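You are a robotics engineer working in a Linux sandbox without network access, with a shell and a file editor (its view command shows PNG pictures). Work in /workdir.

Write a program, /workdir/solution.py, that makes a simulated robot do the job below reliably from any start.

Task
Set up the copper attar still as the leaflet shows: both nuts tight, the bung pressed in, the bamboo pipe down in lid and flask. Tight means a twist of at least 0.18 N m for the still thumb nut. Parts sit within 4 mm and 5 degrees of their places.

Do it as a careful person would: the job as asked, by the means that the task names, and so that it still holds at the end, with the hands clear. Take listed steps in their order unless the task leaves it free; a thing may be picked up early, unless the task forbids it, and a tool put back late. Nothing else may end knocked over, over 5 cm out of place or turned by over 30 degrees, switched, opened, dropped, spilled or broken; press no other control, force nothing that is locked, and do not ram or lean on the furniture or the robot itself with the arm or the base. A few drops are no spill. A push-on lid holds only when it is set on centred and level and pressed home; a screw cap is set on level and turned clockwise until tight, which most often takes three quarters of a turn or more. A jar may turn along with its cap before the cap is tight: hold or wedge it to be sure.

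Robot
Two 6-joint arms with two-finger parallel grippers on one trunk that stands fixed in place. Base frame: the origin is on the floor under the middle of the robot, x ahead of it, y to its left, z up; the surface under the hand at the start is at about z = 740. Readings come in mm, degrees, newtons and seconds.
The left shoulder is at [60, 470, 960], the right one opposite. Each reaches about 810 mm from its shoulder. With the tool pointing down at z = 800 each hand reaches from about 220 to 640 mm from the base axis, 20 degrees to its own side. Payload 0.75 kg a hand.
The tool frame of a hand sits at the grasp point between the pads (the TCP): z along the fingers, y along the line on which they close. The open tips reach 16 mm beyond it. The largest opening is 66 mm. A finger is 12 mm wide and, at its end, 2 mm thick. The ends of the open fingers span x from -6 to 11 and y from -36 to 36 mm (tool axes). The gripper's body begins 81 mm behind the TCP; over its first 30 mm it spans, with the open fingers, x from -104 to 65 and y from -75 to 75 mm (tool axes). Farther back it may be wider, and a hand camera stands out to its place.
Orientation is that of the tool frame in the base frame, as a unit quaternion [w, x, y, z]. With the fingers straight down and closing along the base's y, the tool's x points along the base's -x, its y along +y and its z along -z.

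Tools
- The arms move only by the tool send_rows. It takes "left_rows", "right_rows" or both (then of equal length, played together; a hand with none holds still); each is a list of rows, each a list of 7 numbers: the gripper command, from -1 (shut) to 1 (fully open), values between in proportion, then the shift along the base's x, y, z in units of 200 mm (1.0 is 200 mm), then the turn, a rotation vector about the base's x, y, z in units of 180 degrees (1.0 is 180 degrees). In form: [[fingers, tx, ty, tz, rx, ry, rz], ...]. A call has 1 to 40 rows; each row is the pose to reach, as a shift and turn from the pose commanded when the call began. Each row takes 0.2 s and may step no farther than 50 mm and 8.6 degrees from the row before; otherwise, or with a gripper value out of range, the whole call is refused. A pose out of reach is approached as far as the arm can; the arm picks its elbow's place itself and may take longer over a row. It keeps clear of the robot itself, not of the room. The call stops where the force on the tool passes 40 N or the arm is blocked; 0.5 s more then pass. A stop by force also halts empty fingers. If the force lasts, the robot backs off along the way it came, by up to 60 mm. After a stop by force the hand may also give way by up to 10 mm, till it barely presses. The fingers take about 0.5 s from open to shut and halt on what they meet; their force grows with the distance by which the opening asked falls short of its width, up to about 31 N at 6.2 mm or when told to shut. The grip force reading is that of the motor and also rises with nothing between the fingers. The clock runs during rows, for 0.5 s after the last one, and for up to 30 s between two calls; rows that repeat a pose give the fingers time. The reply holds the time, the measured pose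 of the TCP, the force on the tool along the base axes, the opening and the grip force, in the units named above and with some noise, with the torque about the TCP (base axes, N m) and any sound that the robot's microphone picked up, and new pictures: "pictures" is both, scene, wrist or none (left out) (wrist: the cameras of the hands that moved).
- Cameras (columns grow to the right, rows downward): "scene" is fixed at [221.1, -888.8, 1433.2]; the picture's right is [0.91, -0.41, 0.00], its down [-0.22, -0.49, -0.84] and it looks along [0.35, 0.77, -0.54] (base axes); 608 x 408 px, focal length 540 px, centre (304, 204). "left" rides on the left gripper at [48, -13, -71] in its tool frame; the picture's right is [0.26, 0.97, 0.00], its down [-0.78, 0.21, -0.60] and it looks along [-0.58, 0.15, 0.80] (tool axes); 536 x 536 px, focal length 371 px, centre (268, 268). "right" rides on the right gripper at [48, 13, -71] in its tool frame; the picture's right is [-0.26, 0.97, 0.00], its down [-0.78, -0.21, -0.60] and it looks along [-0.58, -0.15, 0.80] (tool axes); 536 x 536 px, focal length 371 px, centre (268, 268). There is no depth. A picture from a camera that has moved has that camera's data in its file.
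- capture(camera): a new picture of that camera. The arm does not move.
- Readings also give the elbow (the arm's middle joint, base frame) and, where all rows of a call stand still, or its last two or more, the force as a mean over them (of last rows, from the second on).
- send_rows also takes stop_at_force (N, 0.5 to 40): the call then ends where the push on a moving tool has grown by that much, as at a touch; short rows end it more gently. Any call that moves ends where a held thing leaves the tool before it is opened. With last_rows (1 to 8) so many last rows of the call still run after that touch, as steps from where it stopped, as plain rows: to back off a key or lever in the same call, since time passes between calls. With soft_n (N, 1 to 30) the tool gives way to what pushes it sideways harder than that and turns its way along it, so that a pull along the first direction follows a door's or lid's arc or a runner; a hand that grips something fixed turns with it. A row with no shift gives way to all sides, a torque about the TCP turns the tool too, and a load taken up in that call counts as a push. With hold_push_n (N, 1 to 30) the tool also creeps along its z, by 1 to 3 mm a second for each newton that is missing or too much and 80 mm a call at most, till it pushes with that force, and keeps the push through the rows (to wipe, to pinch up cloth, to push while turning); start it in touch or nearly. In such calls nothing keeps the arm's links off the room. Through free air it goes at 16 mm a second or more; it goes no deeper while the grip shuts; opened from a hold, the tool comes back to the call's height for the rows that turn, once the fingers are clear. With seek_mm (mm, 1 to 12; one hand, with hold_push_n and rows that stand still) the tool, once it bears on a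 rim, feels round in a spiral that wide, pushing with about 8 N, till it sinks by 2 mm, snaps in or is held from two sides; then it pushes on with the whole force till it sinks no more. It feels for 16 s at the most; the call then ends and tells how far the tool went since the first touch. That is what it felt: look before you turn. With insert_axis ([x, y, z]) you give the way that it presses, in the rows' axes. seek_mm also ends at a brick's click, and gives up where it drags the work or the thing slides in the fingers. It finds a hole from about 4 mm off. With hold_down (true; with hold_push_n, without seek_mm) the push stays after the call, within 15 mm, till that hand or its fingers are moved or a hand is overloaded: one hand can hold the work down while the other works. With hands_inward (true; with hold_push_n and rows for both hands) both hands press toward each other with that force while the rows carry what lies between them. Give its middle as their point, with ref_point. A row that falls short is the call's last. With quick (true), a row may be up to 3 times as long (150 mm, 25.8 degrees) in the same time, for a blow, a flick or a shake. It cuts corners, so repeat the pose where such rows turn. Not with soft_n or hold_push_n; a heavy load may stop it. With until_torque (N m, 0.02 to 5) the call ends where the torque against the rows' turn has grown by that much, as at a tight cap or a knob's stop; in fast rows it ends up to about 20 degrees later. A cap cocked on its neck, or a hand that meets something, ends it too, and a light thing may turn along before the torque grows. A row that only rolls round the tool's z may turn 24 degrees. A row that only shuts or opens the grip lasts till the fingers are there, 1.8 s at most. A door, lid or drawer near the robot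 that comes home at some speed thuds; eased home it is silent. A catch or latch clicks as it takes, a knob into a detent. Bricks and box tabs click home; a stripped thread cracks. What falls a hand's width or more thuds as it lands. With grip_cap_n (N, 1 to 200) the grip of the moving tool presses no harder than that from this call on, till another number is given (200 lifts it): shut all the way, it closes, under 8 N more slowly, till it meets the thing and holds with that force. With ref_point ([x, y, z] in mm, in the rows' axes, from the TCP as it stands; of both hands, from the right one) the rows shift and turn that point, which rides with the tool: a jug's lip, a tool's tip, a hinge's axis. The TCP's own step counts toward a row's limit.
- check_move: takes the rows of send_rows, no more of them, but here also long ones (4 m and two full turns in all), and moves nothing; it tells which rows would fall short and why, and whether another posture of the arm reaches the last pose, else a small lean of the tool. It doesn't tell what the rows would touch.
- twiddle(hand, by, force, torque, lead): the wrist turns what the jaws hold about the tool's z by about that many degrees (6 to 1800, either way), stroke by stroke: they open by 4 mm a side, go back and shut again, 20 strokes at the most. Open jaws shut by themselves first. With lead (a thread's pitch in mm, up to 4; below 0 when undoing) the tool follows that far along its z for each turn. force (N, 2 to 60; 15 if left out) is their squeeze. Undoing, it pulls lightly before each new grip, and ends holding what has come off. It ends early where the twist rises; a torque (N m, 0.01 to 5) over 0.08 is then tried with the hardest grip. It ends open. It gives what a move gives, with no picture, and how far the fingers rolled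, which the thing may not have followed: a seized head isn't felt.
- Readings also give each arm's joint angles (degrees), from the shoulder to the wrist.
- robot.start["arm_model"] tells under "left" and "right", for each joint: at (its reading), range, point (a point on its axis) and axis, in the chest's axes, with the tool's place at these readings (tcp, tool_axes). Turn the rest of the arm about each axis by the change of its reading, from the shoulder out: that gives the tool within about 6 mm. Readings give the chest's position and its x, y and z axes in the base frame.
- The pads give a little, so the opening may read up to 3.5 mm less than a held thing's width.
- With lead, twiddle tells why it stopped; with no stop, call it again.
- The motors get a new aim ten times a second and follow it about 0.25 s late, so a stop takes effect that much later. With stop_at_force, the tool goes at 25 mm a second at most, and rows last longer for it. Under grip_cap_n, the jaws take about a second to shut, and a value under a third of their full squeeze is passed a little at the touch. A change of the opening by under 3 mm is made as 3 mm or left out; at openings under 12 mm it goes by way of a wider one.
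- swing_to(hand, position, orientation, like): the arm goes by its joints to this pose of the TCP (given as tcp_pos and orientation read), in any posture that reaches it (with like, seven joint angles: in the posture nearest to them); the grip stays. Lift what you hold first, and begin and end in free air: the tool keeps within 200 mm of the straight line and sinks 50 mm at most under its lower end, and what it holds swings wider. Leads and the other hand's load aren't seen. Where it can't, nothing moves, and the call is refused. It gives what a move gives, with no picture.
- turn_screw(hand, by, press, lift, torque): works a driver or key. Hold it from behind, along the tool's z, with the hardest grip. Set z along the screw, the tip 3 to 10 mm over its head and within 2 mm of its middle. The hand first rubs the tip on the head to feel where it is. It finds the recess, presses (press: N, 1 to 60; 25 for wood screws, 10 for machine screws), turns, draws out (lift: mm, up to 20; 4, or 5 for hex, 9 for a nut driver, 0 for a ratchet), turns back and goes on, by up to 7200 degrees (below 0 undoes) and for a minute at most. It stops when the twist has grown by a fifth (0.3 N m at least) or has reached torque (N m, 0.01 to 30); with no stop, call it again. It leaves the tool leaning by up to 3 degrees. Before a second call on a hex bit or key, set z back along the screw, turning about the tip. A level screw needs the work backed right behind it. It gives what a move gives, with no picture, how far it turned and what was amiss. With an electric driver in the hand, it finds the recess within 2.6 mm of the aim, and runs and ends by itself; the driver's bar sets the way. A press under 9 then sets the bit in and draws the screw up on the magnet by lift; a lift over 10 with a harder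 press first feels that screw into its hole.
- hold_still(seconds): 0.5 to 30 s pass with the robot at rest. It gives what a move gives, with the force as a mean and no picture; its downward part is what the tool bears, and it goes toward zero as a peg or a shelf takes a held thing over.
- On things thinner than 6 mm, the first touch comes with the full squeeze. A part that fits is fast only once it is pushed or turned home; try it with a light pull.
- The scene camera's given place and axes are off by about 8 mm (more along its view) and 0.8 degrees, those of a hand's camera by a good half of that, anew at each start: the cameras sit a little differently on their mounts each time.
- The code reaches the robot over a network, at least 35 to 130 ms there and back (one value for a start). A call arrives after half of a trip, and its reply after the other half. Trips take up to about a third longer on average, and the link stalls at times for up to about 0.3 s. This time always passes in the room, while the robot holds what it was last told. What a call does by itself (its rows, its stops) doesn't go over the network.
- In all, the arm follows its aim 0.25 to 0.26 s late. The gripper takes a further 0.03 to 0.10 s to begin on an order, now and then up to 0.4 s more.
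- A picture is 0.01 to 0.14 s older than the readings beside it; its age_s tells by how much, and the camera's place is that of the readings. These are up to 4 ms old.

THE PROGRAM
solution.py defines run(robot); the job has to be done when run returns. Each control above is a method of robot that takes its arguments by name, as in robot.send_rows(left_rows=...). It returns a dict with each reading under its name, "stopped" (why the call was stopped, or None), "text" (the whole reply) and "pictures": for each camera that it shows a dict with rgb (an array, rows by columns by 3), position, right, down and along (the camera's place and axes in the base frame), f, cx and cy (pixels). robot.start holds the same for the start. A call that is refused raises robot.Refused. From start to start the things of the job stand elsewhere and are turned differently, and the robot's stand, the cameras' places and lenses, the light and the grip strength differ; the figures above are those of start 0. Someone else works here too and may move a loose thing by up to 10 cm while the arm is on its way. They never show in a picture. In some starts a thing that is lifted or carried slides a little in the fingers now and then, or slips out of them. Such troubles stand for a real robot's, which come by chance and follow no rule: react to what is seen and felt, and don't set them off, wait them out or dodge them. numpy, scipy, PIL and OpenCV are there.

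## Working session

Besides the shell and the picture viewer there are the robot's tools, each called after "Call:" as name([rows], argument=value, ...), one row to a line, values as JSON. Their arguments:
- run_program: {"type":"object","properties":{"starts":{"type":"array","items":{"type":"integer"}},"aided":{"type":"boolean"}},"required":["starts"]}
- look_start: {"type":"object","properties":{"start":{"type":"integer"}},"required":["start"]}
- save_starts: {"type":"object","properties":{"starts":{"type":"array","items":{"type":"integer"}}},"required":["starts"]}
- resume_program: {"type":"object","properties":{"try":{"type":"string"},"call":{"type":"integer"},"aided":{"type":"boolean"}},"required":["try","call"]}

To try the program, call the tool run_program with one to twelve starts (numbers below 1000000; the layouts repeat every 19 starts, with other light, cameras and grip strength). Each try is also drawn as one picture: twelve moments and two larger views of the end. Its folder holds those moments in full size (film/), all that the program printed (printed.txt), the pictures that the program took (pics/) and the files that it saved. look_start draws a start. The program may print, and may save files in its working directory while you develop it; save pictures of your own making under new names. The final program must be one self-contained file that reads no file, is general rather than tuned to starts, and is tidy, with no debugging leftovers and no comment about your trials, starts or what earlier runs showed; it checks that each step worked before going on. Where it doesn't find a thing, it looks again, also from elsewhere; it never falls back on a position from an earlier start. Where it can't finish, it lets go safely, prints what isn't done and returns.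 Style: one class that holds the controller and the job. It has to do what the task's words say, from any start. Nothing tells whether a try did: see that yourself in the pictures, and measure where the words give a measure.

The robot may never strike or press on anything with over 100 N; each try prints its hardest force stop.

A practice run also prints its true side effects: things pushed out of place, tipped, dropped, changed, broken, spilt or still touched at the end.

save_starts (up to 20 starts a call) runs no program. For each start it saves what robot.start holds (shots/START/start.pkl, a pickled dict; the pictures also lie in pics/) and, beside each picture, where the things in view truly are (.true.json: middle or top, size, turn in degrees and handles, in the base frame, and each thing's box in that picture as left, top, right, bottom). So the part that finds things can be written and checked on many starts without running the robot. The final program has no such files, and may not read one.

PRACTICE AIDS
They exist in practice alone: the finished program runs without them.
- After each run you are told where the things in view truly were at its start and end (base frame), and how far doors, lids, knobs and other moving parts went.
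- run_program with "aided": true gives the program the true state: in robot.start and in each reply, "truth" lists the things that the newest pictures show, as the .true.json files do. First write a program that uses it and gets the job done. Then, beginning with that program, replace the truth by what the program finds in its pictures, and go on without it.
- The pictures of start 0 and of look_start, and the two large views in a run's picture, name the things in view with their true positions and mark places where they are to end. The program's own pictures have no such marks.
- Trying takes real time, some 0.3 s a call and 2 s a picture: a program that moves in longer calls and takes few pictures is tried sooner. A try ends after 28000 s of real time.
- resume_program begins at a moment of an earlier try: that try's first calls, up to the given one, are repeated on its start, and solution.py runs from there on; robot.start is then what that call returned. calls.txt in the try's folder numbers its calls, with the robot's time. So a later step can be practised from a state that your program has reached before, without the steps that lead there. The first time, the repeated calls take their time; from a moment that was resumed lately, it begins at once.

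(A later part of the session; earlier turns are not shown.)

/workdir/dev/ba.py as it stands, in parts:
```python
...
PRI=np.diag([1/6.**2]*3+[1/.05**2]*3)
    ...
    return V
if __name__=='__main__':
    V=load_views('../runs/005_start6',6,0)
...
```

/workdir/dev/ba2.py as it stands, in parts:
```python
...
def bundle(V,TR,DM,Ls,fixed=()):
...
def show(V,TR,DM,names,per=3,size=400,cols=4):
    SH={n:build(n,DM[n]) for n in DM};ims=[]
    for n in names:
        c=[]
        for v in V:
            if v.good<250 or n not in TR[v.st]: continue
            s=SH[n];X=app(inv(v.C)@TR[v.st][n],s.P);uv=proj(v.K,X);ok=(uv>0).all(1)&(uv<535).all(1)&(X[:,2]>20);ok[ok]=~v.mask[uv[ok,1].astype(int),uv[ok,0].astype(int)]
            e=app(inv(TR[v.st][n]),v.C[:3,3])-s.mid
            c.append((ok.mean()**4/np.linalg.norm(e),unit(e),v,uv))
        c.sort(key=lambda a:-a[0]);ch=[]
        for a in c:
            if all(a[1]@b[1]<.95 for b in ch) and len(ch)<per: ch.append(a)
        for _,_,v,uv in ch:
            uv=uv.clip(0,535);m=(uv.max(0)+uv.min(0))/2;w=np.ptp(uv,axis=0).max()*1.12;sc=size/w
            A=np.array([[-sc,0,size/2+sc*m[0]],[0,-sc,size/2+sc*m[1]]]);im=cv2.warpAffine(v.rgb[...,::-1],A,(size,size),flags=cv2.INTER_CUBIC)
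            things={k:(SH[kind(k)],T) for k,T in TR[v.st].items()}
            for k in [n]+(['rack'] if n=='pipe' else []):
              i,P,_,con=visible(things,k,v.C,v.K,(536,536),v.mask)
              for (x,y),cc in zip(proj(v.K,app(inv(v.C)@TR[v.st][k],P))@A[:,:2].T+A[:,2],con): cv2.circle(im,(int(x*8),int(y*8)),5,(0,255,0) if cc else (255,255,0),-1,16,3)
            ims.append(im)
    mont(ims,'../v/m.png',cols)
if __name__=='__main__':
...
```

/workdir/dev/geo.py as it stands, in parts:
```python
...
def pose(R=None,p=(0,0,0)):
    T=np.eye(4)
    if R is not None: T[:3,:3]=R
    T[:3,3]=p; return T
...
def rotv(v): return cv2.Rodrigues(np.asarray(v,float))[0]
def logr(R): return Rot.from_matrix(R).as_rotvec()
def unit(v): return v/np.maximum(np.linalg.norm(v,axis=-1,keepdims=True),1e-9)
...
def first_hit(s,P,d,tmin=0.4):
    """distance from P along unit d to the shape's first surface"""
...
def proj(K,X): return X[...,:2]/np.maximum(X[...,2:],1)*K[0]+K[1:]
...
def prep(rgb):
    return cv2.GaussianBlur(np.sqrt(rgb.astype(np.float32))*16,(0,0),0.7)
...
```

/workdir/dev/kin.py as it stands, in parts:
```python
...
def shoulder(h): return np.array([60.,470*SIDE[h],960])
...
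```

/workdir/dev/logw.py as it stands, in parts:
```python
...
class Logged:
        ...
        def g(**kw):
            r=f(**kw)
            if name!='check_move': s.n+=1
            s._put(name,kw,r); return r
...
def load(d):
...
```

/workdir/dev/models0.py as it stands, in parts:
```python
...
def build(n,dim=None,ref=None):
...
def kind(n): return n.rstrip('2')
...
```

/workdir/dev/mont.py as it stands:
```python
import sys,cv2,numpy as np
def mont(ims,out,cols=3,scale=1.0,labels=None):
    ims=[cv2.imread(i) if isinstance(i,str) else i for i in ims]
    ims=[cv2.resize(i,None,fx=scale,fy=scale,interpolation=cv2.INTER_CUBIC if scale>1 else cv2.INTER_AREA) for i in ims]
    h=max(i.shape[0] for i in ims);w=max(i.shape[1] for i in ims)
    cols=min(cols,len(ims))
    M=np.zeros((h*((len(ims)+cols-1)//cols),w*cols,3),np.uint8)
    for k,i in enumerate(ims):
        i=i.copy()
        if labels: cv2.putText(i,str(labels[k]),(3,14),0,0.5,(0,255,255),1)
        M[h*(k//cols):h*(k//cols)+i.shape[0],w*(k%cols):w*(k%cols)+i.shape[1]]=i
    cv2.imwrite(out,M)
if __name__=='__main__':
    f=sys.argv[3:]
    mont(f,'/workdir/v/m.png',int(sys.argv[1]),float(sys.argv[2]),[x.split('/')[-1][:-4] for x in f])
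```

Call:
run_program(starts=[0])

```text
start 0: the program ran to its end; ended at 236 s after 98 calls; force stops 0; side effects: none; picture: runs/010_start0/film.png
truly, at the start (base frame, mm): clay stove middle [548.0, 5.0, 787.0], turned -93.0 degrees; spirit burner middle [315.0, 437.0, 757.0], turned -21.0 degrees; still pot middle [592.0, 264.0, 800.0], turned -90.0 degrees; steam sieve middle [640.0, 437.0, 785.0], turned 104.0 degrees; petal basket middle [467.0, 431.0, 770.0], turned -102.0 degrees; sealing ring middle [360.0, 85.0, 744.0], turned -90.0 degrees; still lid middle [355.0, 260.0, 766.0], turned -5.0 degrees; cooling tub middle [542.0, -304.0, 772.0], turned -97.0 degrees; receiver flask middle [711.0, -442.0, 802.0], turned -157.0 degrees; bamboo pipe middle [424.0, -362.0, 811.0], turned -87.0 degrees; still thumb nut middle [387.0, -152.0, 748.0], turned 92.0 degrees; still thumb nut middle [366.0, -94.0, 748.0], turned 32.0 degrees; cork bung middle [392.0, -216.0, 752.0], turned -98.0 degrees; nut holder middle [342.0, -46.0, 750.0], turned -105.0 degrees; pipe holder middle [424.0, -362.0, 782.0], turned -87.0 degrees
truly, at the end (base frame, mm): clay stove middle [548.0, 5.0, 787.0], turned -93.0 degrees; spirit burner middle [315.0, 437.0, 757.0], turned -21.0 degrees; still pot middle [592.0, 264.0, 800.0], turned -90.0 degrees; steam sieve middle [640.0, 437.0, 785.0], turned 104.0 degrees; petal basket middle [467.0, 431.0, 770.0], turned -102.0 degrees; sealing ring middle [360.0, 85.0, 744.0], turned -90.0 degrees; still lid middle [355.0, 260.0, 766.0], turned -5.0 degrees; cooling tub middle [542.0, -304.0, 772.0], turned -97.0 degrees; receiver flask middle [711.0, -442.0, 802.0], turned -157.0 degrees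; bamboo pipe middle [424.0, -362.0, 811.0], turned -87.0 degrees; still thumb nut middle [387.0, -152.0, 748.0], turned 92.0 degrees; still thumb nut middle [366.0, -94.0, 748.0], turned 32.0 degrees; cork bung middle [392.0, -216.0, 752.0], turned -98.0 degrees; pipe holder middle [424.0, -362.0, 782.0], turned -87.0 degrees
A 480 1.0,0.4,0.3 | -0.4,0.6,-0.1 | -0.5,-0.9,-0.5 | -0.3,0.2,0.0 | 0.6,-0.3,-0.3 | -0.2,-0.1,-0.7 | 0.5,-0.2,0.6
A 600 0.2,-0.0,-1.0 | 0.1,-1.0,1.8 | -2.6,0.5,-4.9 | -0.3,-0.0,0.2 | 1.1,-0.7,2.3 | 1.1,0.6,1.2 | -0.5,0.3,-0.4
A 690 0.5,-1.0,1.7 | -0.3,-0.2,-0.5 | -0.6,1.7,0.6 | -0.3,0.3,1.5 | 0.0,-0.1,-0.1 | 0.3,1.1,-1.3 | -0.4,-0.3,0.6
B 480 0.1,1.5,-0.3 | -0.8,0.0,0.0 | -0.3,-1.3,-0.4 | 0.8,-0.2,0.3 | 0.9,-0.6,0.9 | 0.5,0.1,-0.4 | -1.5,0.4,-1.3
B 600 -0.2,0.5,0.8 | 0.5,0.3,-0.1 | -0.2,-0.2,1.1 | 1.2,-0.4,0.1 | 0.6,0.3,-1.0 | 0.0,-0.5,0.6 | -1.5,0.6,0.5
B 690 -1.6,0.6,0.0 | 0.9,0.2,2.1 | 0.7,-0.1,2.5 | 0.3,-0.2,0.1 | -0.5,-0.0,-0.8 | -0.2,-0.9,-0.6 | 0.5,-0.1,-0.4
C 480 0.4,0.9,0.2 | 0.0,-0.4,0.3 | 0.3,-0.2,0.1 | -0.3,-0.0,1.0 | -0.9,0.4,-0.6 | -0.6,-0.0,-0.4 | 1.6,0.1,0.3
C 600 0.0,-0.6,1.0 | -0.6,0.6,0.0 | 0.5,1.5,-0.5 | -0.4,0.1,-0.1 | 0.2,0.6,1.0 | -0.1,-0.1,0.8 | 0.4,0.1,-0.1
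C 690 -0.1,-0.2,2.2 | 0.4,0.3,0.9 | 0.1,-0.2,0.8 | -0.8,0.7,-0.8 | -0.5,-0.4,0.1 | 0.4,-0.2,0.0 | -0.1,0.6,0.8
D 480 -0.4,0.9,0.0 | -0.3,0.7,-0.3 | -0.6,0.7,-0.2 | 0.6,-1.1,2.1 | 0.9,-0.8,1.0 | -0.4,0.8,-1.4 | -0.4,0.9,-1.4
D 600 -0.9,1.3,-1.0 | -1.3,0.3,-2.6 | 0.1,-0.5,-1.7 | -0.6,-0.3,-0.2 | 0.3,-0.2,0.9 | 0.6,0.4,-0.4 | 0.2,0.8,-0.5
D 690 0.3,1.6,1.7 | -0.1,0.2,-0.2 | -0.6,-0.9,-1.2 | -0.2,-0.8,-0.7 | 0.2,-0.1,-1.4 | -0.8,-0.0,-1.2 | -0.3,-0.0,0.5
```

```bash
cd /workdir/dev; cat > t8.py <<'EOF'
import ba,ba2
from ba2 import *
from scipy.optimize import least_squares
def levers(h,q):
    a=np.radians([q[1]+11.3,q[1]+q[2],q[1]+q[2]+q[4]]);s=np.sin(a)
    return np.array([.55*s[0]+.35*s[1]+.1*s[2],.78*s[1]+.22*s[2],s[2]])
def model(h,q,x):
    q=q+x[:6];q[[1,2,4]]+=x[18:21]*levers(h,q)
    p,R=fk(h,q);S=pose(None,shoulder(h))
    return S@pose(rotv(np.radians(x[9:12])),x[6:9])@inv(S)@pose(R,p)@pose(rotv(np.radians(x[15:18])),x[12:15])
def smooth(V):
  sig=[3]*6+[3,3,1]+[.05]*3+[.7]*3+[.2]*3+[.3]*3
  for st in (0,14,10,3):
    for h in SIDE:
        al=[v for v in V if v.st==st and v.h==h];vs=[v for v in al if v.good>400]
        for v in al:
            if not hasattr(v,'qq'): B=v.C0@inv(v.M);v.qq=ik(h,B[:3,3],B[:3,:3])[0]
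        for v in vs: v.U=np.linalg.cholesky(np.linalg.inv(np.linalg.inv(v.H)*30+np.diag([.1**2]*3+[.0005**2]*3))).T
        def errs(x):
            E=[inv(v.C)@model(h,v.qq,x)@v.M for v in vs];return [np.r_[e[:3,3],logr(e[:3,:3])] for e in E]
        f=lambda x:np.r_[np.concatenate([v.U@e for v,e in zip(vs,errs(x))]),x/sig]
        o=least_squares(f,least_squares(f,np.zeros(21),x_scale=sig).x,loss='cauchy',x_scale=sig)
        print(st,h,round(o.cost,1),len(vs),' '.join('%.2f'%a for a in o.x[np.r_[:9,12:21]]))
        for v in al: v.Cm=model(h,v.qq,o.x)@v.M
if __name__=='__main__':
    V,TR,DM=pickle.load(open('ba2.pkl','rb'));V=[v for v in V if v.st!=6];del TR[6]
    DM['stove'].update(bh=4,ti=54,to=60,th=6,pz=14);DM['pot'].update(rc=48.5);DM['pipe'].update(za=109,zb=75)
    for it in range(2):
        smooth(V)
        for v in V: v.C=v.C0=v.Cm;v.good=max(v.good,300)
        PRI[:]=np.diag([1/.5**2]*3+[1/.002**2]*3)
        bundle(V,TR,DM,(3,3,2,2,2),fixed=[('stove','pz')])
    smooth(V)
    for v in V: v.C=v.Cm
    pickle.dump((V,TR,DM),open('ba3.pkl','wb'))
EOF
cat > rz.py <<'EOF'
from ba2 import *
def rzmap(obs,r0,r1,z0,z1,prof=(),size=390,name=''):
    """obs: (rgb,K,mask,W= camera<-lathe frame)"""
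    span=max(r1-r0,z1-z0);n=130;r,z=np.meshgrid(r0+np.arange(n)*span/n,z1-np.arange(n)*span/n);S=np.zeros((n,n));N=S+1e-6
    for rgb,K,mask,W in obs:
        img=prep(rgb);gx,gy=cv2.Sobel(img,-1,1,0)/8,cv2.Sobel(img,-1,0,1)/8
        for th in np.arange(0,360,10):
            e=Rz(th)[:,0];X=app(W,r[...,None]*e+z[...,None]*[0,0,1]);uv=proj(K,X).astype(np.float32)
            t=unit(proj(K,X+W[:3,:3]@Rz(th)[:,1]*.1)-proj(K,X));f=lambda a:cv2.remap(a,uv[...,0],uv[...,1],cv2.INTER_LINEAR)
            a,b=f(gx),f(gy);ok=f((~mask).astype(np.float32))*(X[...,2]>20)
            gn=np.linalg.norm(a*t[...,1:]-b*t[...,:1],axis=2);gt=np.linalg.norm(a*t[...,:1]+b*t[...,1:],axis=2)
            S+=ok*np.sqrt(np.maximum(gn-2*gt,0));N+=ok
    S/=N;im=cv2.applyColorMap(cv2.resize((255*(S/S.max())**2).astype(np.uint8),(size,size),interpolation=cv2.INTER_CUBIC),cv2.COLORMAP_INFERNO)
    pk=(S==cv2.dilate(S,np.ones((5,5))))&(S>.55*S.max())&(S>cv2.blur(S,(11,11))*1.1)
    print(name,' '.join('(%.1f,%.1f|%.1f)'%(r[i,j],z[i,j],S[i,j]) for i,j in sorted(zip(*np.nonzero(pk)),key=lambda a:-S[a])[:6]))
    for a,b in prof: cv2.circle(im,(int((a-r0)/span*size+1),int((z1-b)/span*size+1)),2,(0,255,0),1)
    cv2.putText(im,'%s r%g..%g z%g..%g'%(name,r0,r0+span,z1-span,z1),(2,12),0,.4,(255,255,255));return im
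if __name__=='__main__':
    V,TR,DM=pickle.load(open('ba3.pkl','rb'));ims=[]
    for n,li,rg in [('stove',0,(58,80,80,100)),('stove',1,(15,35,8,25)),('stove',2,(46,66,8,26)),('pot',0,(42,66,84,104)),('pot',0,(0,70,-5,95)),('lid',0,(0,25,35,56)),('tub',0,(50,65,55,69)),('tub',0,(20,56,-3,25)),('flask',0,(0,50,-3,128)),('flask',0,(5,22,112,129)),('sieve',0,(32,48,10,27)),('basket',0,(0,44,25,64)),('ring',0,(46,66,-4,14)),('bung',0,(0,22,2,28)),('nut',0,(0,18,-1,20)),('burner',0,(0,25,0,38))]:
        L=build(n,DM[n]).lathes[li];c=[]
        for v in V:
            if n not in TR[v.st]: continue
            W=inv(v.C)@TR[v.st][n]@L.T;X=app(W,[0,0,rg[3]]);uv=proj(v.K,X)
            if X[2]>50 and (uv>40).all() and (uv<490).all() and not v.mask[int(uv[1]),int(uv[0])]:
                if (n,li)==('stove',1) and unit(inv(W)[:3,3])[2]<.85: continue
                c.append((X[2],(v.rgb,v.K,v.mask,W)))
        c.sort(key=lambda a:a[0]);ims.append(rzmap([a[1] for a in c[:10]],*rg,L.prof,300,n))
    mont(ims,'../v/m.png',4)
EOF
export OMP_NUM_THREADS=1 OPENBLAS_NUM_THREADS=1; python3 t8.py | tail -23; python3 rz.py
```

```text
2 0.404
stove x0=-85.2 x1=89.9 ro=75.5 ri=64.5 pz=14.0 nw=12.5 nd=12.1 bi=24.0 bo=27.4 bh=4.2 ti=53.9 to=59.7 th=6.5
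burner h=20.4 nr=8.5 nh=29.2 wr=3.1 c=4.7
pot rb=57.7 r0=47.6 z1=16.4 z2=57.0 z3=82.4 rn=48.4 ri=46.0 f0=93.0 f1=93.2 rc=48.9 ct=99.6 sx=73.1 sr=3.0 ew=10.9 e0=90.0 e1=93.2 lw=9.9 lx=82.0 l0=33.0 l1=33.0
sieve z0=19.7 z1=20.0 sr=4.8 zt=85.1 rt=2.0
basket rb=39.6 h=41.9 ri=37.6 to=9.6 ti=6.1 pz=38.7
ring ri=50.8
lid z0=3.0 z1=3.2 rd=46.8 r2=41.0 z2=12.6 r3=27.0 z3=25.0 zs=29.7 so=13.0 si=10.4 hx=73.0 aw=10.9 al=85.4 bw=11.0 bl=85.4 ah=4.0 bh=3.9 e0=2.7 e1=2.9 cy=-0.2
tub rb=51.4 ri=56.8 fz=5.8 si=28.4 so=30.3 sh=6.0
flask r0=23.4 r1=33.8 z1=17.8 z2=41.0 r3=36.2 z3=65.4 z4=87.8 rn=14.6 lr=16.6 lz=124.9 ri=11.1
bung r0=10.5 r1=14.7 z1=11.7 ri=9.4
nut ri=2.5
pipe hx=87.6 za=108.1 zb=75.6 fa=55.0 r=8.2
rack h=9.6 pw=17.9 hb=27.5
pegs h=11.9 px=27.9 pr=1.8
0 left 2.5 20 -0.21 0.37 -0.63 0.47 1.65 -0.32 2.72 -0.02 -0.49 0.22 0.01 0.19 0.01 0.13 0.00 -0.02 -0.01 0.00
0 right 2.9 15 -1.57 -0.23 0.29 5.21 -1.05 -0.85 -1.94 -4.57 0.23 0.26 -0.00 -0.03 -0.05 0.05 -0.00 -0.02 -0.05 -0.04
14 left 3.8 18 0.55 0.01 0.16 -1.68 0.35 -2.82 2.80 -1.03 0.19 0.27 -0.07 0.05 0.00 0.29 0.01 0.14 -0.02 -0.00
14 right 1.7 12 -0.05 0.48 -0.74 0.08 0.74 -4.69 -2.19 -0.12 0.06 0.16 0.12 -0.03 -0.04 0.09 -0.01 -0.11 -0.04 -0.01
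10 left 2.2 20 -0.60 -0.18 0.25 1.99 -0.71 2.68 -0.87 1.30 0.15 0.21 -0.02 -0.07 0.06 0.17 -0.01 0.12 0.03 -0.06
10 right 2.4 11 -1.17 -0.18 0.01 3.32 -1.45 1.57 -5.58 -1.29 -0.09 0.27 -0.10 0.08 -0.03 0.03 0.01 0.05 -0.00 0.02
3 left 2.2 20 0.15 -0.04 0.13 -0.59 -0.14 -0.01 0.09 -0.56 -0.05 0.22 -0.05 -0.03 0.16 0.24 0.00 -0.04 -0.02 -0.01
3 right 3.1 17 0.61 0.06 -0.18 -1.82 1.91 0.26 6.65 1.03 0.09 0.28 0.15 -0.00 -0.05 0.23 0.00 0.05 0.01 0.04
stove (63.2,92.9|3.5) (75.9,92.9|3.3) (73.9,94.9|2.4)
stove (27.9,19.0|2.1)
stove (60.0,20.8|3.0)
pot (46.2,99.6|7.0) (62.1,92.9|4.6)
pot (62.3,93.5|4.4) (49.2,94.2|3.4)
lid (10.6,52.2|7.1) (13.1,52.0|4.9)
tub 
tub (29.7,10.6|2.9) (28.0,6.4|2.6) (28.6,5.6|2.6) (26.4,9.5|2.5) (27.2,1.7|2.1) (52.7,4.0|2.0)
flask (11.1,125.0|6.6) (17.1,125.0|4.3)
flask 
sieve 
basket (6.1,59.9|8.1) (37.6,42.0|7.1) (9.5,59.9|5.2) (39.9,42.3|5.2) (38.6,45.4|4.9)
ring 
bung (17.2,24.2|5.5) (10.4,24.8|4.7) (8.8,21.0|4.6)
nut (2.9,16.1|7.8) (12.4,16.1|6.3)
burner (21.3,16.7|5.8) (3.2,33.9|4.1)
```

View /workdir/v/m.png

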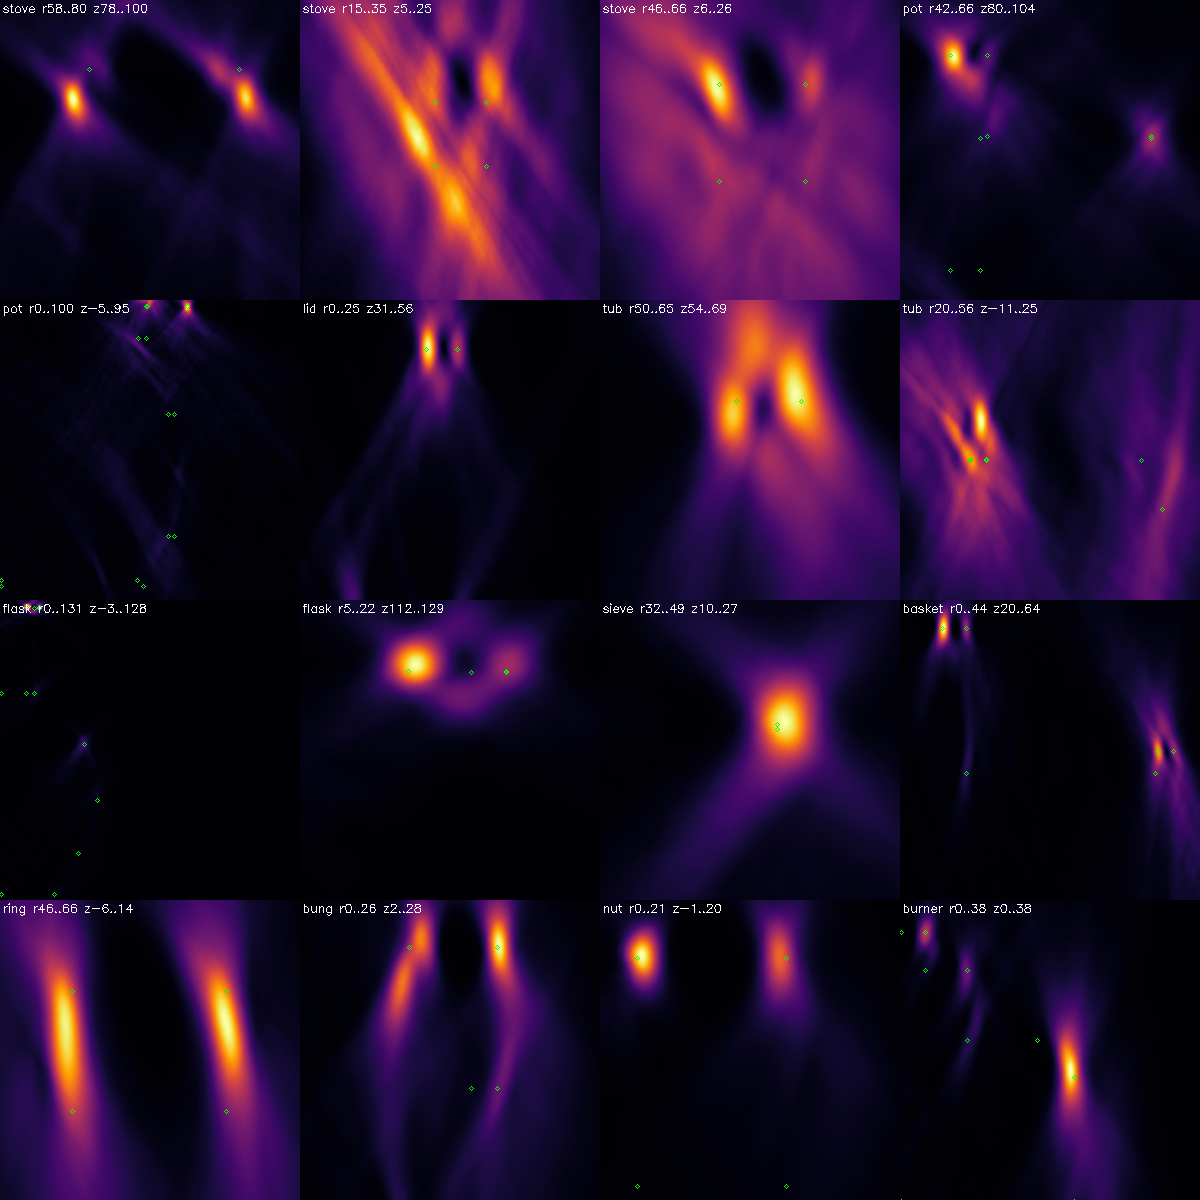

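```bash
cd /workdir/dev; cat > t9.py <<'EOF'
from ba2 import *
V,TR,DM=pickle.load(open('ba3.pkl','rb'));SH={n:build(n,DM[n]) for n in DM}
A={};G={}
for v in V[::2]:
    rgb=cv2.GaussianBlur(v.rgb.astype(np.float32),(0,0),1);mx=rgb.max(2);sat=1-rgb.min(2)/(mx+1)
    g=np.median(rgb[(sat<.3)&(mx>30)&(mx<150)&~v.mask],0);G.setdefault((v.st,v.h),[]).append(g)
    hsv=cv2.cvtColor(rgb/g,cv2.COLOR_RGB2HSV)
    yy,xx=np.mgrid[2:536:6,2:536:6];ok=~v.mask[yy,xx];yy,xx=yy[ok],xx[ok]
    d=unit(np.c_[(xx-v.K[1])/v.K[0],(yy-v.K[2])/v.K[0],np.ones(len(xx))]);ns=list(TR[v.st])
    Z=np.array([first_hit(SH[kind(n)],(inv(TR[v.st][n])@v.C)[:3,3],d@(inv(TR[v.st][n])@v.C)[:3,:3].T) for n in ns])
    for i,n in enumerate(ns):
        m=(Z.argmin(0)==i)&np.isfinite(Z[i]);A.setdefault(kind(n),[]).append(hsv[yy[m],xx[m]])
for n,l in A.items():
    x=np.vstack(l);x[:,0]=(x[:,0]+60)%360-60;p=np.percentile(x,[5,25,50,75,95],axis=0)
    print(n,'H',p[:,0].round(0),'S',p[:,1].round(2),'V',p[:,2].round(1))
print([np.median(g,0).round(0).tolist() for g in G.values()])
EOF
python3 t9.py
```

```text
stove H [15. 16. 28. 36. 42.] S [0.08 0.12 0.18 0.5  0.55] V [0.7 1.1 1.4 1.7 2. ]
burner H [36. 40. 41. 44. 59.] S [0.2  0.5  0.63 0.68 0.77] V [0.6 1.3 1.9 2.5 3. ]
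pot H [ 9. 17. 20. 22. 39.] S [0.33 0.64 0.7  0.81 0.95] V [0.4 0.8 1.3 1.9 2.7]
sieve H [-26.  31.  70. 213. 261.] S [0.   0.01 0.01 0.02 0.05] V [1.2 1.5 1.6 1.9 2.2]
basket H [-23. -18. -12.  37.  40.] S [0.39 0.46 0.5  0.58 0.63] V [0.8 1.4 1.8 2.2 2.7]
ring H [  9.  43.  53. 176. 254.] S [0.01 0.02 0.04 0.06 0.1 ] V [0.9 1.9 2.6 2.8 3. ]
lid H [17. 20. 21. 23. 42.] S [0.36 0.59 0.62 0.66 0.74] V [1.3 1.7 2.  2.4 2.8]
tub H [213. 214. 215. 215. 218.] S [0.4  0.6  0.67 0.72 0.75] V [0.8 1.1 1.5 1.8 2.2]
flask H [16. 20. 21. 22. 25.] S [0.37 0.55 0.61 0.66 0.74] V [0.6 1.  1.6 2.4 3. ]
pipe H [33. 41. 45. 46. 48.] S [0.29 0.43 0.47 0.52 0.58] V [1.2 1.7 2.1 2.5 2.8]
nut H [30. 39. 41. 45. 85.] S [0.06 0.41 0.58 0.66 0.76] V [0.5 1.  1.8 2.4 3. ]
bung H [27. 29. 30. 31. 32.] S [0.39 0.45 0.48 0.5  0.56] V [0.6 1.2 1.8 2.3 2.5]
pegs H [28. 30. 31. 32. 33.] S [0.33 0.4  0.42 0.44 0.47] V [0.8 1.7 2.  2.2 2.4]
rack H [28. 29. 30. 32. 33.] S [0.36 0.42 0.44 0.46 0.49] V [1.  1.4 1.7 2.  2.3]
[[80.0, 76.0, 69.0], [75.0, 74.0, 68.0], [96.0, 91.0, 86.0], [77.0, 73.0, 68.0], [97.0, 99.0, 98.0], [94.0, 97.0, 91.0], [85.0, 87.0, 84.0], [79.0, 79.0, 73.0]]
```

```bash
cd /workdir; ls; ls dev runs; wc -l dev/*.py; cat dev/kin.py dev/geo.py
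```

```text
dev
pics
runs
shots
solution.py
start0
v
dev:
__pycache__
ba.pkl
ba.py
ba2.pkl
ba2.py
ba3.pkl
geo.py
kin.py
logw.py
models0.py
mont.py
mv.py
rz.py
t1.py
t2.py
t3.py
t4.py
t5.py
t6.py
t7.py
t8.py
t9.py

runs:
002_start11
003_start0
004_start17
005_start6
006_start0
006_start10
006_start14
006_start3
007_start0
008_start0
009_start0
009_start14
010_start0
   65 dev/ba.py
   56 dev/ba2.py
  165 dev/geo.py
   37 dev/kin.py
   30 dev/logw.py
   53 dev/models0.py
   15 dev/mont.py
   21 dev/mv.py
   29 dev/rz.py
   11 dev/t1.py
   52 dev/t2.py
   11 dev/t3.py
   25 dev/t4.py
   13 dev/t5.py
   11 dev/t6.py
   22 dev/t7.py
   35 dev/t8.py
   16 dev/t9.py
  667 total
import numpy as np
from scipy.spatial.transform import Rotation as Rot
def Rq(q): return Rot.from_quat([q[1],q[2],q[3],q[0]]).as_matrix()
def qR(R):
    q=Rot.from_matrix(R).as_quat(); return [float(q[3]),float(q[0]),float(q[1]),float(q[2])]
def Rx(a):
    c,s=np.cos(np.radians(a)),np.sin(np.radians(a)); return np.array([[1,0,0],[0,c,-s],[0,s,c]])
def Ry(a):
    c,s=np.cos(np.radians(a)),np.sin(np.radians(a)); return np.array([[c,0,s],[0,1,0],[-s,0,c]])
def Rz(a):
    c,s=np.cos(np.radians(a)),np.sin(np.radians(a)); return np.array([[c,-s,0],[s,c,0],[0,0,1]])
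D=np.diag([-1.,1,-1])
SIDE={'left':1,'right':-1}
def shoulder(h): return np.array([60.,470*SIDE[h],960])
def fk(h,q):
    # q: six joints
    s=SIDE[h]
    R=Rz(-s*q[0])@Ry(q[1]); p=shoulder(h)+R@[60,0,300]
    R=R@Ry(q[2]); p=p+R@[0,0,300]
    R=R@Rz(-s*q[3])@Ry(q[4]); p=p+R@[0,0,199.7]
    R=R@Rz(-s*q[5])
    return p,R
def ik(h,p,R):
    s=SIDE[h]
    w=p-R[:,2]*199.7-shoulder(h)
    a=np.degrees(np.arctan2(w[1],w[0])); r=np.hypot(w[0],w[1]); d=np.linalg.norm(w)
    L1=np.hypot(60,300);L2=300;off=np.degrees(np.arctan2(60,300))
    c=(d*d-L1*L1-L2*L2)/(2*L1*L2)
    e=np.arccos(np.clip(c,-1,1))
    q2=np.degrees(np.arctan2(r,w[2])-np.arctan2(L2*np.sin(e),L1+L2*np.cos(e)))-off
    q3=np.degrees(e)+off
    M=(Rz(a)@Ry(q2+q3)).T@R
    q5=np.degrees(np.arccos(np.clip(M[2,2],-1,1)))
    q4=np.degrees(np.arctan2(M[1,2],M[0,2])); q6=np.degrees(np.arctan2(M[2,1],-M[2,0]))
    return np.array([-s*a,q2,q3,-s*q4,q5,-s*q6]),d
def q6(r,h):
    q=r[h+'_joint angles']; return np.array([q[0],q[1],q[3],q[4],q[5],q[6]])
import numpy as np, cv2
from types import SimpleNamespace as NS
from scipy.spatial.transform import Rotation as Rot
from kin import *
def pose(R=None,p=(0,0,0)):
    T=np.eye(4)
    if R is not None: T[:3,:3]=R
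    T[:3,3]=p; return T
def inv(T): return pose(T[:3,:3].T,-T[:3,:3].T@T[:3,3])
def app(T,P): return np.asarray(P,float)@T[:3,:3].T+T[:3,3]
def rotv(v): return cv2.Rodrigues(np.asarray(v,float))[0]
def logr(R): return Rot.from_matrix(R).as_rotvec()
def unit(v): return v/np.maximum(np.linalg.norm(v,axis=-1,keepdims=True),1e-9)
def lathe(prof,at=(0,0,0),R=None,step=2.5,n=None):
    """profile runs counter-clockwise in (r,z): outwards along the bottom, up the outside"""
    return NS(prof=np.array(prof,float),T=pose(R,at),step=step)
def shape(lathes,boxes=(),cuts=(),ref=None):
    """sample counts are taken from ref (same topology) if given"""
    P,Tn,N1,N2,sharp,ids=[],[],[],[],[],[]; counts=[]; it=iter(ref.counts) if ref else None
    def cnt(n):
        n=next(it) if it else int(n); counts.append(n); return n
    def add(p,t,n1,n2,sh):
        k=len(p); P.append(p);Tn.append(np.broadcast_to(t,(k,3)));N1.append(np.broadcast_to(n1,(k,3)));N2.append(np.broadcast_to(n2,(k,3)));sharp.append(np.full(k,sh));ids.append(np.full(k,len(ids)))
    for L in lathes:
        a=L.prof;b=np.roll(a,-1,0);d=unit(b-a);nrm=np.c_[d[:,1],-d[:,0]]
        keep=(a[:,0]>0)|(b[:,0]>0)
        L.a,L.b,L.n=a[keep],b[keep],nrm[keep]
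        for i,(r,z) in enumerate(a):
            if r<=0: continue
            n=cnt(max(16,2*np.pi*r/L.step)); th=(np.arange(n)+.5)*2*np.pi/n
            e=np.c_[np.cos(th),np.sin(th),0*th];up=np.array([0,0,1.]);R=L.T[:3,:3]
            add(app(L.T,e*r+up*z),np.cross(up,e)@R.T,(e*nrm[i-1,0]+up*nrm[i-1,1])@R.T,(e*nrm[i,0]+up*nrm[i,1])@R.T,nrm[i]@nrm[i-1]<0.65)
        S=[]
        for p,q,n in zip(L.a,L.b,L.n):
            k=cnt(max(1,np.linalg.norm(q-p)/L.step) if abs(n[0])>.05 else 0)
            S+=[np.r_[p+(q-p)*(j+.5)/k,n,unit(q-p)] for j in range(k)]
        L.side=np.array(S)
    for sgn,bs in ((1,boxes),(-1,cuts)):
      for B in bs:
        B=np.array(B,float).reshape(3,2);I=np.eye(3)
        for ax in range(3):
            u,v=(ax+1)%3,(ax+2)%3
            ln=B[ax,1]-B[ax,0]; n=cnt(max(1,ln/(2 if ln<60 else 5)))
            for i in (0,1):
                for j in (0,1):
                    p=np.zeros((n,3));p[:,ax]=B[ax,0]+ln*(np.arange(n)+.5)/n;p[:,u]=B[u,i];p[:,v]=B[v,j]
                    if sgn<0 and ax==0 and j==1: continue
                    add(p,I[ax],I[u]*(2*i-1)*sgn,I[v]*(2*j-1)*sgn,True)
    s=NS(lathes=lathes,boxes=[np.array(b,float).reshape(3,2) for b in boxes],cuts=[np.array(b,float).reshape(3,2) for b in cuts],counts=counts)
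    s.P,s.Tn,s.N1,s.N2,s.sharp,s.ids=map(np.concatenate,(P,Tn,N1,N2,sharp,ids))
    s.lo,s.hi=s.P.min(0),s.P.max(0); s.mid=(s.lo+s.hi)/2; s.rad=np.linalg.norm(s.P-s.mid,axis=1).max()
    return s
def in_cut(s,X,grow=2):
    m=np.zeros(X.shape[:-1],bool)
    for B in s.cuts: m|=((X>B[:,0]+[.05,-grow,.05])&(X<B[:,1]+[-.05,grow,grow])).all(-1)
    return m
def first_hit(s,P,d,tmin=0.4):
    """distance from P along unit d to the shape's first surface"""
    best=np.full(len(d),np.inf); P=np.broadcast_to(P,d.shape)
    c=s.mid-P; al=(c*d).sum(1); near=np.flatnonzero(((c*c).sum(1)-al*al<s.rad**2)&(al>-s.rad))
    if not len(near): return best
    P,d=P[near],d[near]; out=best[near]
    with np.errstate(all='ignore'):
        for L in s.lathes:
            o=(P-L.T[:3,3])@L.T[:3,:3];e=d@L.T[:3,:3]
            ee=(e[:,:2]**2).sum(1);oe=(o[:,:2]*e[:,:2]).sum(1);oo=(o[:,:2]**2).sum(1)
            for (r0,z0),(r1,z1) in zip(L.a,L.b):
                if abs(z1-z0)<1e-6:
                    t=(z0-o[:,2])/e[:,2];rr=oo+2*t*oe+t*t*ee
                    cand=[(t,(rr-r0*r0)*(rr-r1*r1)<0)]
                else:
                    k=(r1-r0)/(z1-z0);m=r0+k*(o[:,2]-z0);n=k*e[:,2]
                    A,Bq,C=ee-n*n,oe-m*n,oo-m*m;sq=np.sqrt(Bq*Bq-A*C);cand=[]
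                    for t in ((-Bq-sq)/A,(-Bq+sq)/A):
                        z=o[:,2]+t*e[:,2];cand.append((t,(z-z0)*(z-z1)<0))
                for t,ok in cand:
                    ok&=(t>tmin)&(t<out)
                    if s.cuts and ok.any(): ok[ok]=~in_cut(s,P[ok]+d[ok]*t[ok,None])
                    out[ok]=t[ok]
        for B in s.boxes:
            t0,t1=(B[:,0]-P)/d,(B[:,1]-P)/d
            a,b=np.minimum(t0,t1).max(1),np.maximum(t0,t1).min(1)
            a=np.maximum(a,tmin); ok=(b>a)&(a<out); out[ok]=a[ok]
    best[near]=out
    return best
def outline(s,eye):
    """all candidate points, tangents, valid flag, contour flag"""
    v=eye-s.P; f1=(s.N1*v).sum(1)>0; f2=(s.N2*v).sum(1)>0
    P,T,ok,con=[s.P],[s.Tn],[((f1!=f2)|(s.sharp&f1))&~in_cut(s,s.P)],[f1!=f2]
    for L in s.lathes:
        R=L.T[:3,:3];c=(eye-L.T[:3,3])@R;r,z,nr,nz,dr,dz=L.side.T
        cs=(r+nz*(z-c[2])/nr)/max(np.hypot(c[0],c[1]),1e-6)
        for sg in (1,-1):
            th=np.arctan2(c[1],c[0])+sg*np.arccos(np.clip(cs,-1,1));co,si=np.cos(th),np.sin(th)
            P.append(app(L.T,np.c_[r*co,r*si,z]));T.append(np.c_[dr*co,dr*si,dz]@R.T);ok.append((abs(cs)<.97)&(nr>0));con.append(np.ones(len(r),bool))
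    return tuple(map(np.concatenate,(P,T,ok,con)))
def campose(c): 
    U,_,V=np.linalg.svd(np.c_[c['right'],c['down'],c['along']]); return pose(U@V,c['position'])
def proj(K,X): return X[...,:2]/np.maximum(X[...,2:],1)*K[0]+K[1:]
def Kof(c): return np.array([c['f'],c['cx']-.5,c['cy']-.5])
def visible(things,name,C,K,size,mask=None):
    """things: name->(shape,T world); returns indices of visible outline points"""
    s,T=things[name]; eye=app(inv(T),C[:3,3]); P,Tn,ok,con=outline(s,eye)
    X=app(inv(C)@T,P);uv=proj(K,X)
    ok&=(X[:,2]>20)&(uv>3).all(1)&(uv[:,0]<size[1]-4)&(uv[:,1]<size[0]-4)
    i=np.flatnonzero(ok)
    if mask is not None: i=i[~mask[uv[i,1].astype(int),uv[i,0].astype(int)]]
    for n,(s2,T2) in things.items():
        if not len(i): break
        Q=app(inv(T2)@T,P[i]);v=app(inv(T2),C[:3,3])-Q;ln=np.linalg.norm(v,axis=1)
        i=i[first_hit(s2,Q,v/ln[:,None])>ln]
    return i,P[i],Tn[i],con[i]
def normals(K,X,Tn):
    t=unit(proj(K,X+Tn*.1)-proj(K,X)); return np.c_[-t[:,1],t[:,0]]
def prep(rgb):
    return cv2.GaussianBlur(np.sqrt(rgb.astype(np.float32))*16,(0,0),0.7)
def profiles(img,uv,n,L):
    s=np.arange(-L-1,L+1.01,.5,dtype=np.float32);t=np.c_[n[:,1],-n[:,0]];v=0
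    for o in (-1.5,0,1.5):
        g=(uv[:,None]+n[:,None]*s[None,:,None]+t[:,None]*o).astype(np.float32)
        v=v+cv2.remap(img,g[...,0],g[...,1],cv2.INTER_LINEAR,borderMode=cv2.BORDER_REPLICATE)/3
    return s[1:-1],np.linalg.norm(v[:,2:]-v[:,:-2],axis=2)
def match(img,uv,n,L,thr=5):
    s,g=profiles(img,uv,n,L)
    pk=(g[:,1:-1]>=g[:,:-2])&(g[:,1:-1]>g[:,2:])&(g[:,1:-1]>thr)
    sc=np.where(pk,np.minimum(g[:,1:-1],40)**.7*np.exp(-.5*(s[1:-1]/(L*.55))**2),0)
    j=sc.argmax(1)+1;k=np.arange(len(j));a,b,c=g[k,j-1],g[k,j],g[k,j+1]
    off=s[j]+.25*(a-c)/np.minimum(a-2*b+c,-1e-6)
    ok=sc.max(1)>0
    return np.where(ok,off,0),np.where(ok,b,0)
def finger_edges(gap):
    P=[];T=[]
    for s in (1,-1):
        for a,d,ls in (([7.93,1.96,16],[.206,.435,-1],np.arange(2,30,1.)),([-1.92,0,16],[-.352,.098,-1],np.arange(2,48,1.5)),([-1.92,0,16],[1,0,0],np.arange(1.5,9,1.))):
            p=np.array(a)+np.outer(ls,d);p[:,1]=(p[:,1]+gap/2)*s;P.append(p);T.append(np.tile(np.array(d)*[1,s,1],(len(ls),1)))
    return np.vstack(P),np.vstack(T)
def fit_mount(views,M0):
    from scipy.optimize import least_squares
    x=np.zeros(6);mount=lambda e: pose(rotv(e[3:])@M0[:3,:3],M0[:3,3]+e[:3])
    for Lr in (70,40,20,10,5,3):
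        obs=[]
        for c,g in views:
            P,T=finger_edges(g);W=inv(mount(x));X=app(W,P);K=Kof(c);uv=proj(K,X);n=normals(K,X,T@W[:3,:3].T)
            off,b=match(cv2.GaussianBlur(np.maximum(c['rgb'],60 if Lr>3 else 0).astype(np.float32),(0,0),.7),uv,n,Lr,25); ok=(b>0)&(uv>2).all(1)&(uv<533).all(1)
            obs.append((P[ok],(uv+n*off[:,None])[ok],n[ok]))
        P,q,n=map(np.vstack,zip(*obs))
        x=least_squares(lambda x:np.r_[((proj(K,app(inv(mount(x)),P))-q)*n).sum(1),x[:3]/4,np.degrees(x[3:])/.4],x,loss='soft_l1',f_scale=max(.5,Lr/8)).x
    return mount(x)
def finger_mask(M,gap,K,size,grow=4):
    m=np.zeros(size[:2],np.uint8)
    rings=[(16,-2,8,0,2),(-20,-14.7,15.4,3.5,17.7),(-34,-19.6,23,4.9,27),(-50,-24,23,6.5,32)]
    for s in (1,-1):
        for a,b in zip(rings,rings[1:]):
            P=[(x,s*(y+gap/2),z) for z,x0,x1,y0,y1 in (a,b) for x in (x0,x1) for y in (y0,y1)]
            cv2.fillConvexPoly(m,cv2.convexHull(proj(K,app(inv(M),P)).round().astype(np.int32)),1)
    return cv2.dilate(m,np.ones((2*grow+1,)*2,np.uint8))>0
def oriented(img,blur):
    gx,gy=cv2.Sobel(img,-1,1,0)/8,cv2.Sobel(img,-1,0,1)/8
    a,b,c=(gx*gx).sum(2),(gy*gy).sum(2),(gx*gy).sum(2);m=a+b
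    return cv2.GaussianBlur(np.dstack([a-b,2*c])/(m+150)[...,None],(0,0),blur)
def best_shift(E,uv,n,rng,step=2):
    d=np.c_[n[:,0]**2-n[:,1]**2,2*n[:,0]*n[:,1]].astype(np.float32)
    Ep=np.pad(E,((rng,rng),(rng,rng),(0,0)));S=0
    for (u,v),w in zip(uv.round().astype(int),d): S=S+Ep[v:v+2*rng+1:step,u:u+2*rng+1:step]@w
    j,i=np.unravel_index(S.argmax(),S.shape); return np.array([i*step-rng,j*step-rng]),S.max()/len(uv)
```

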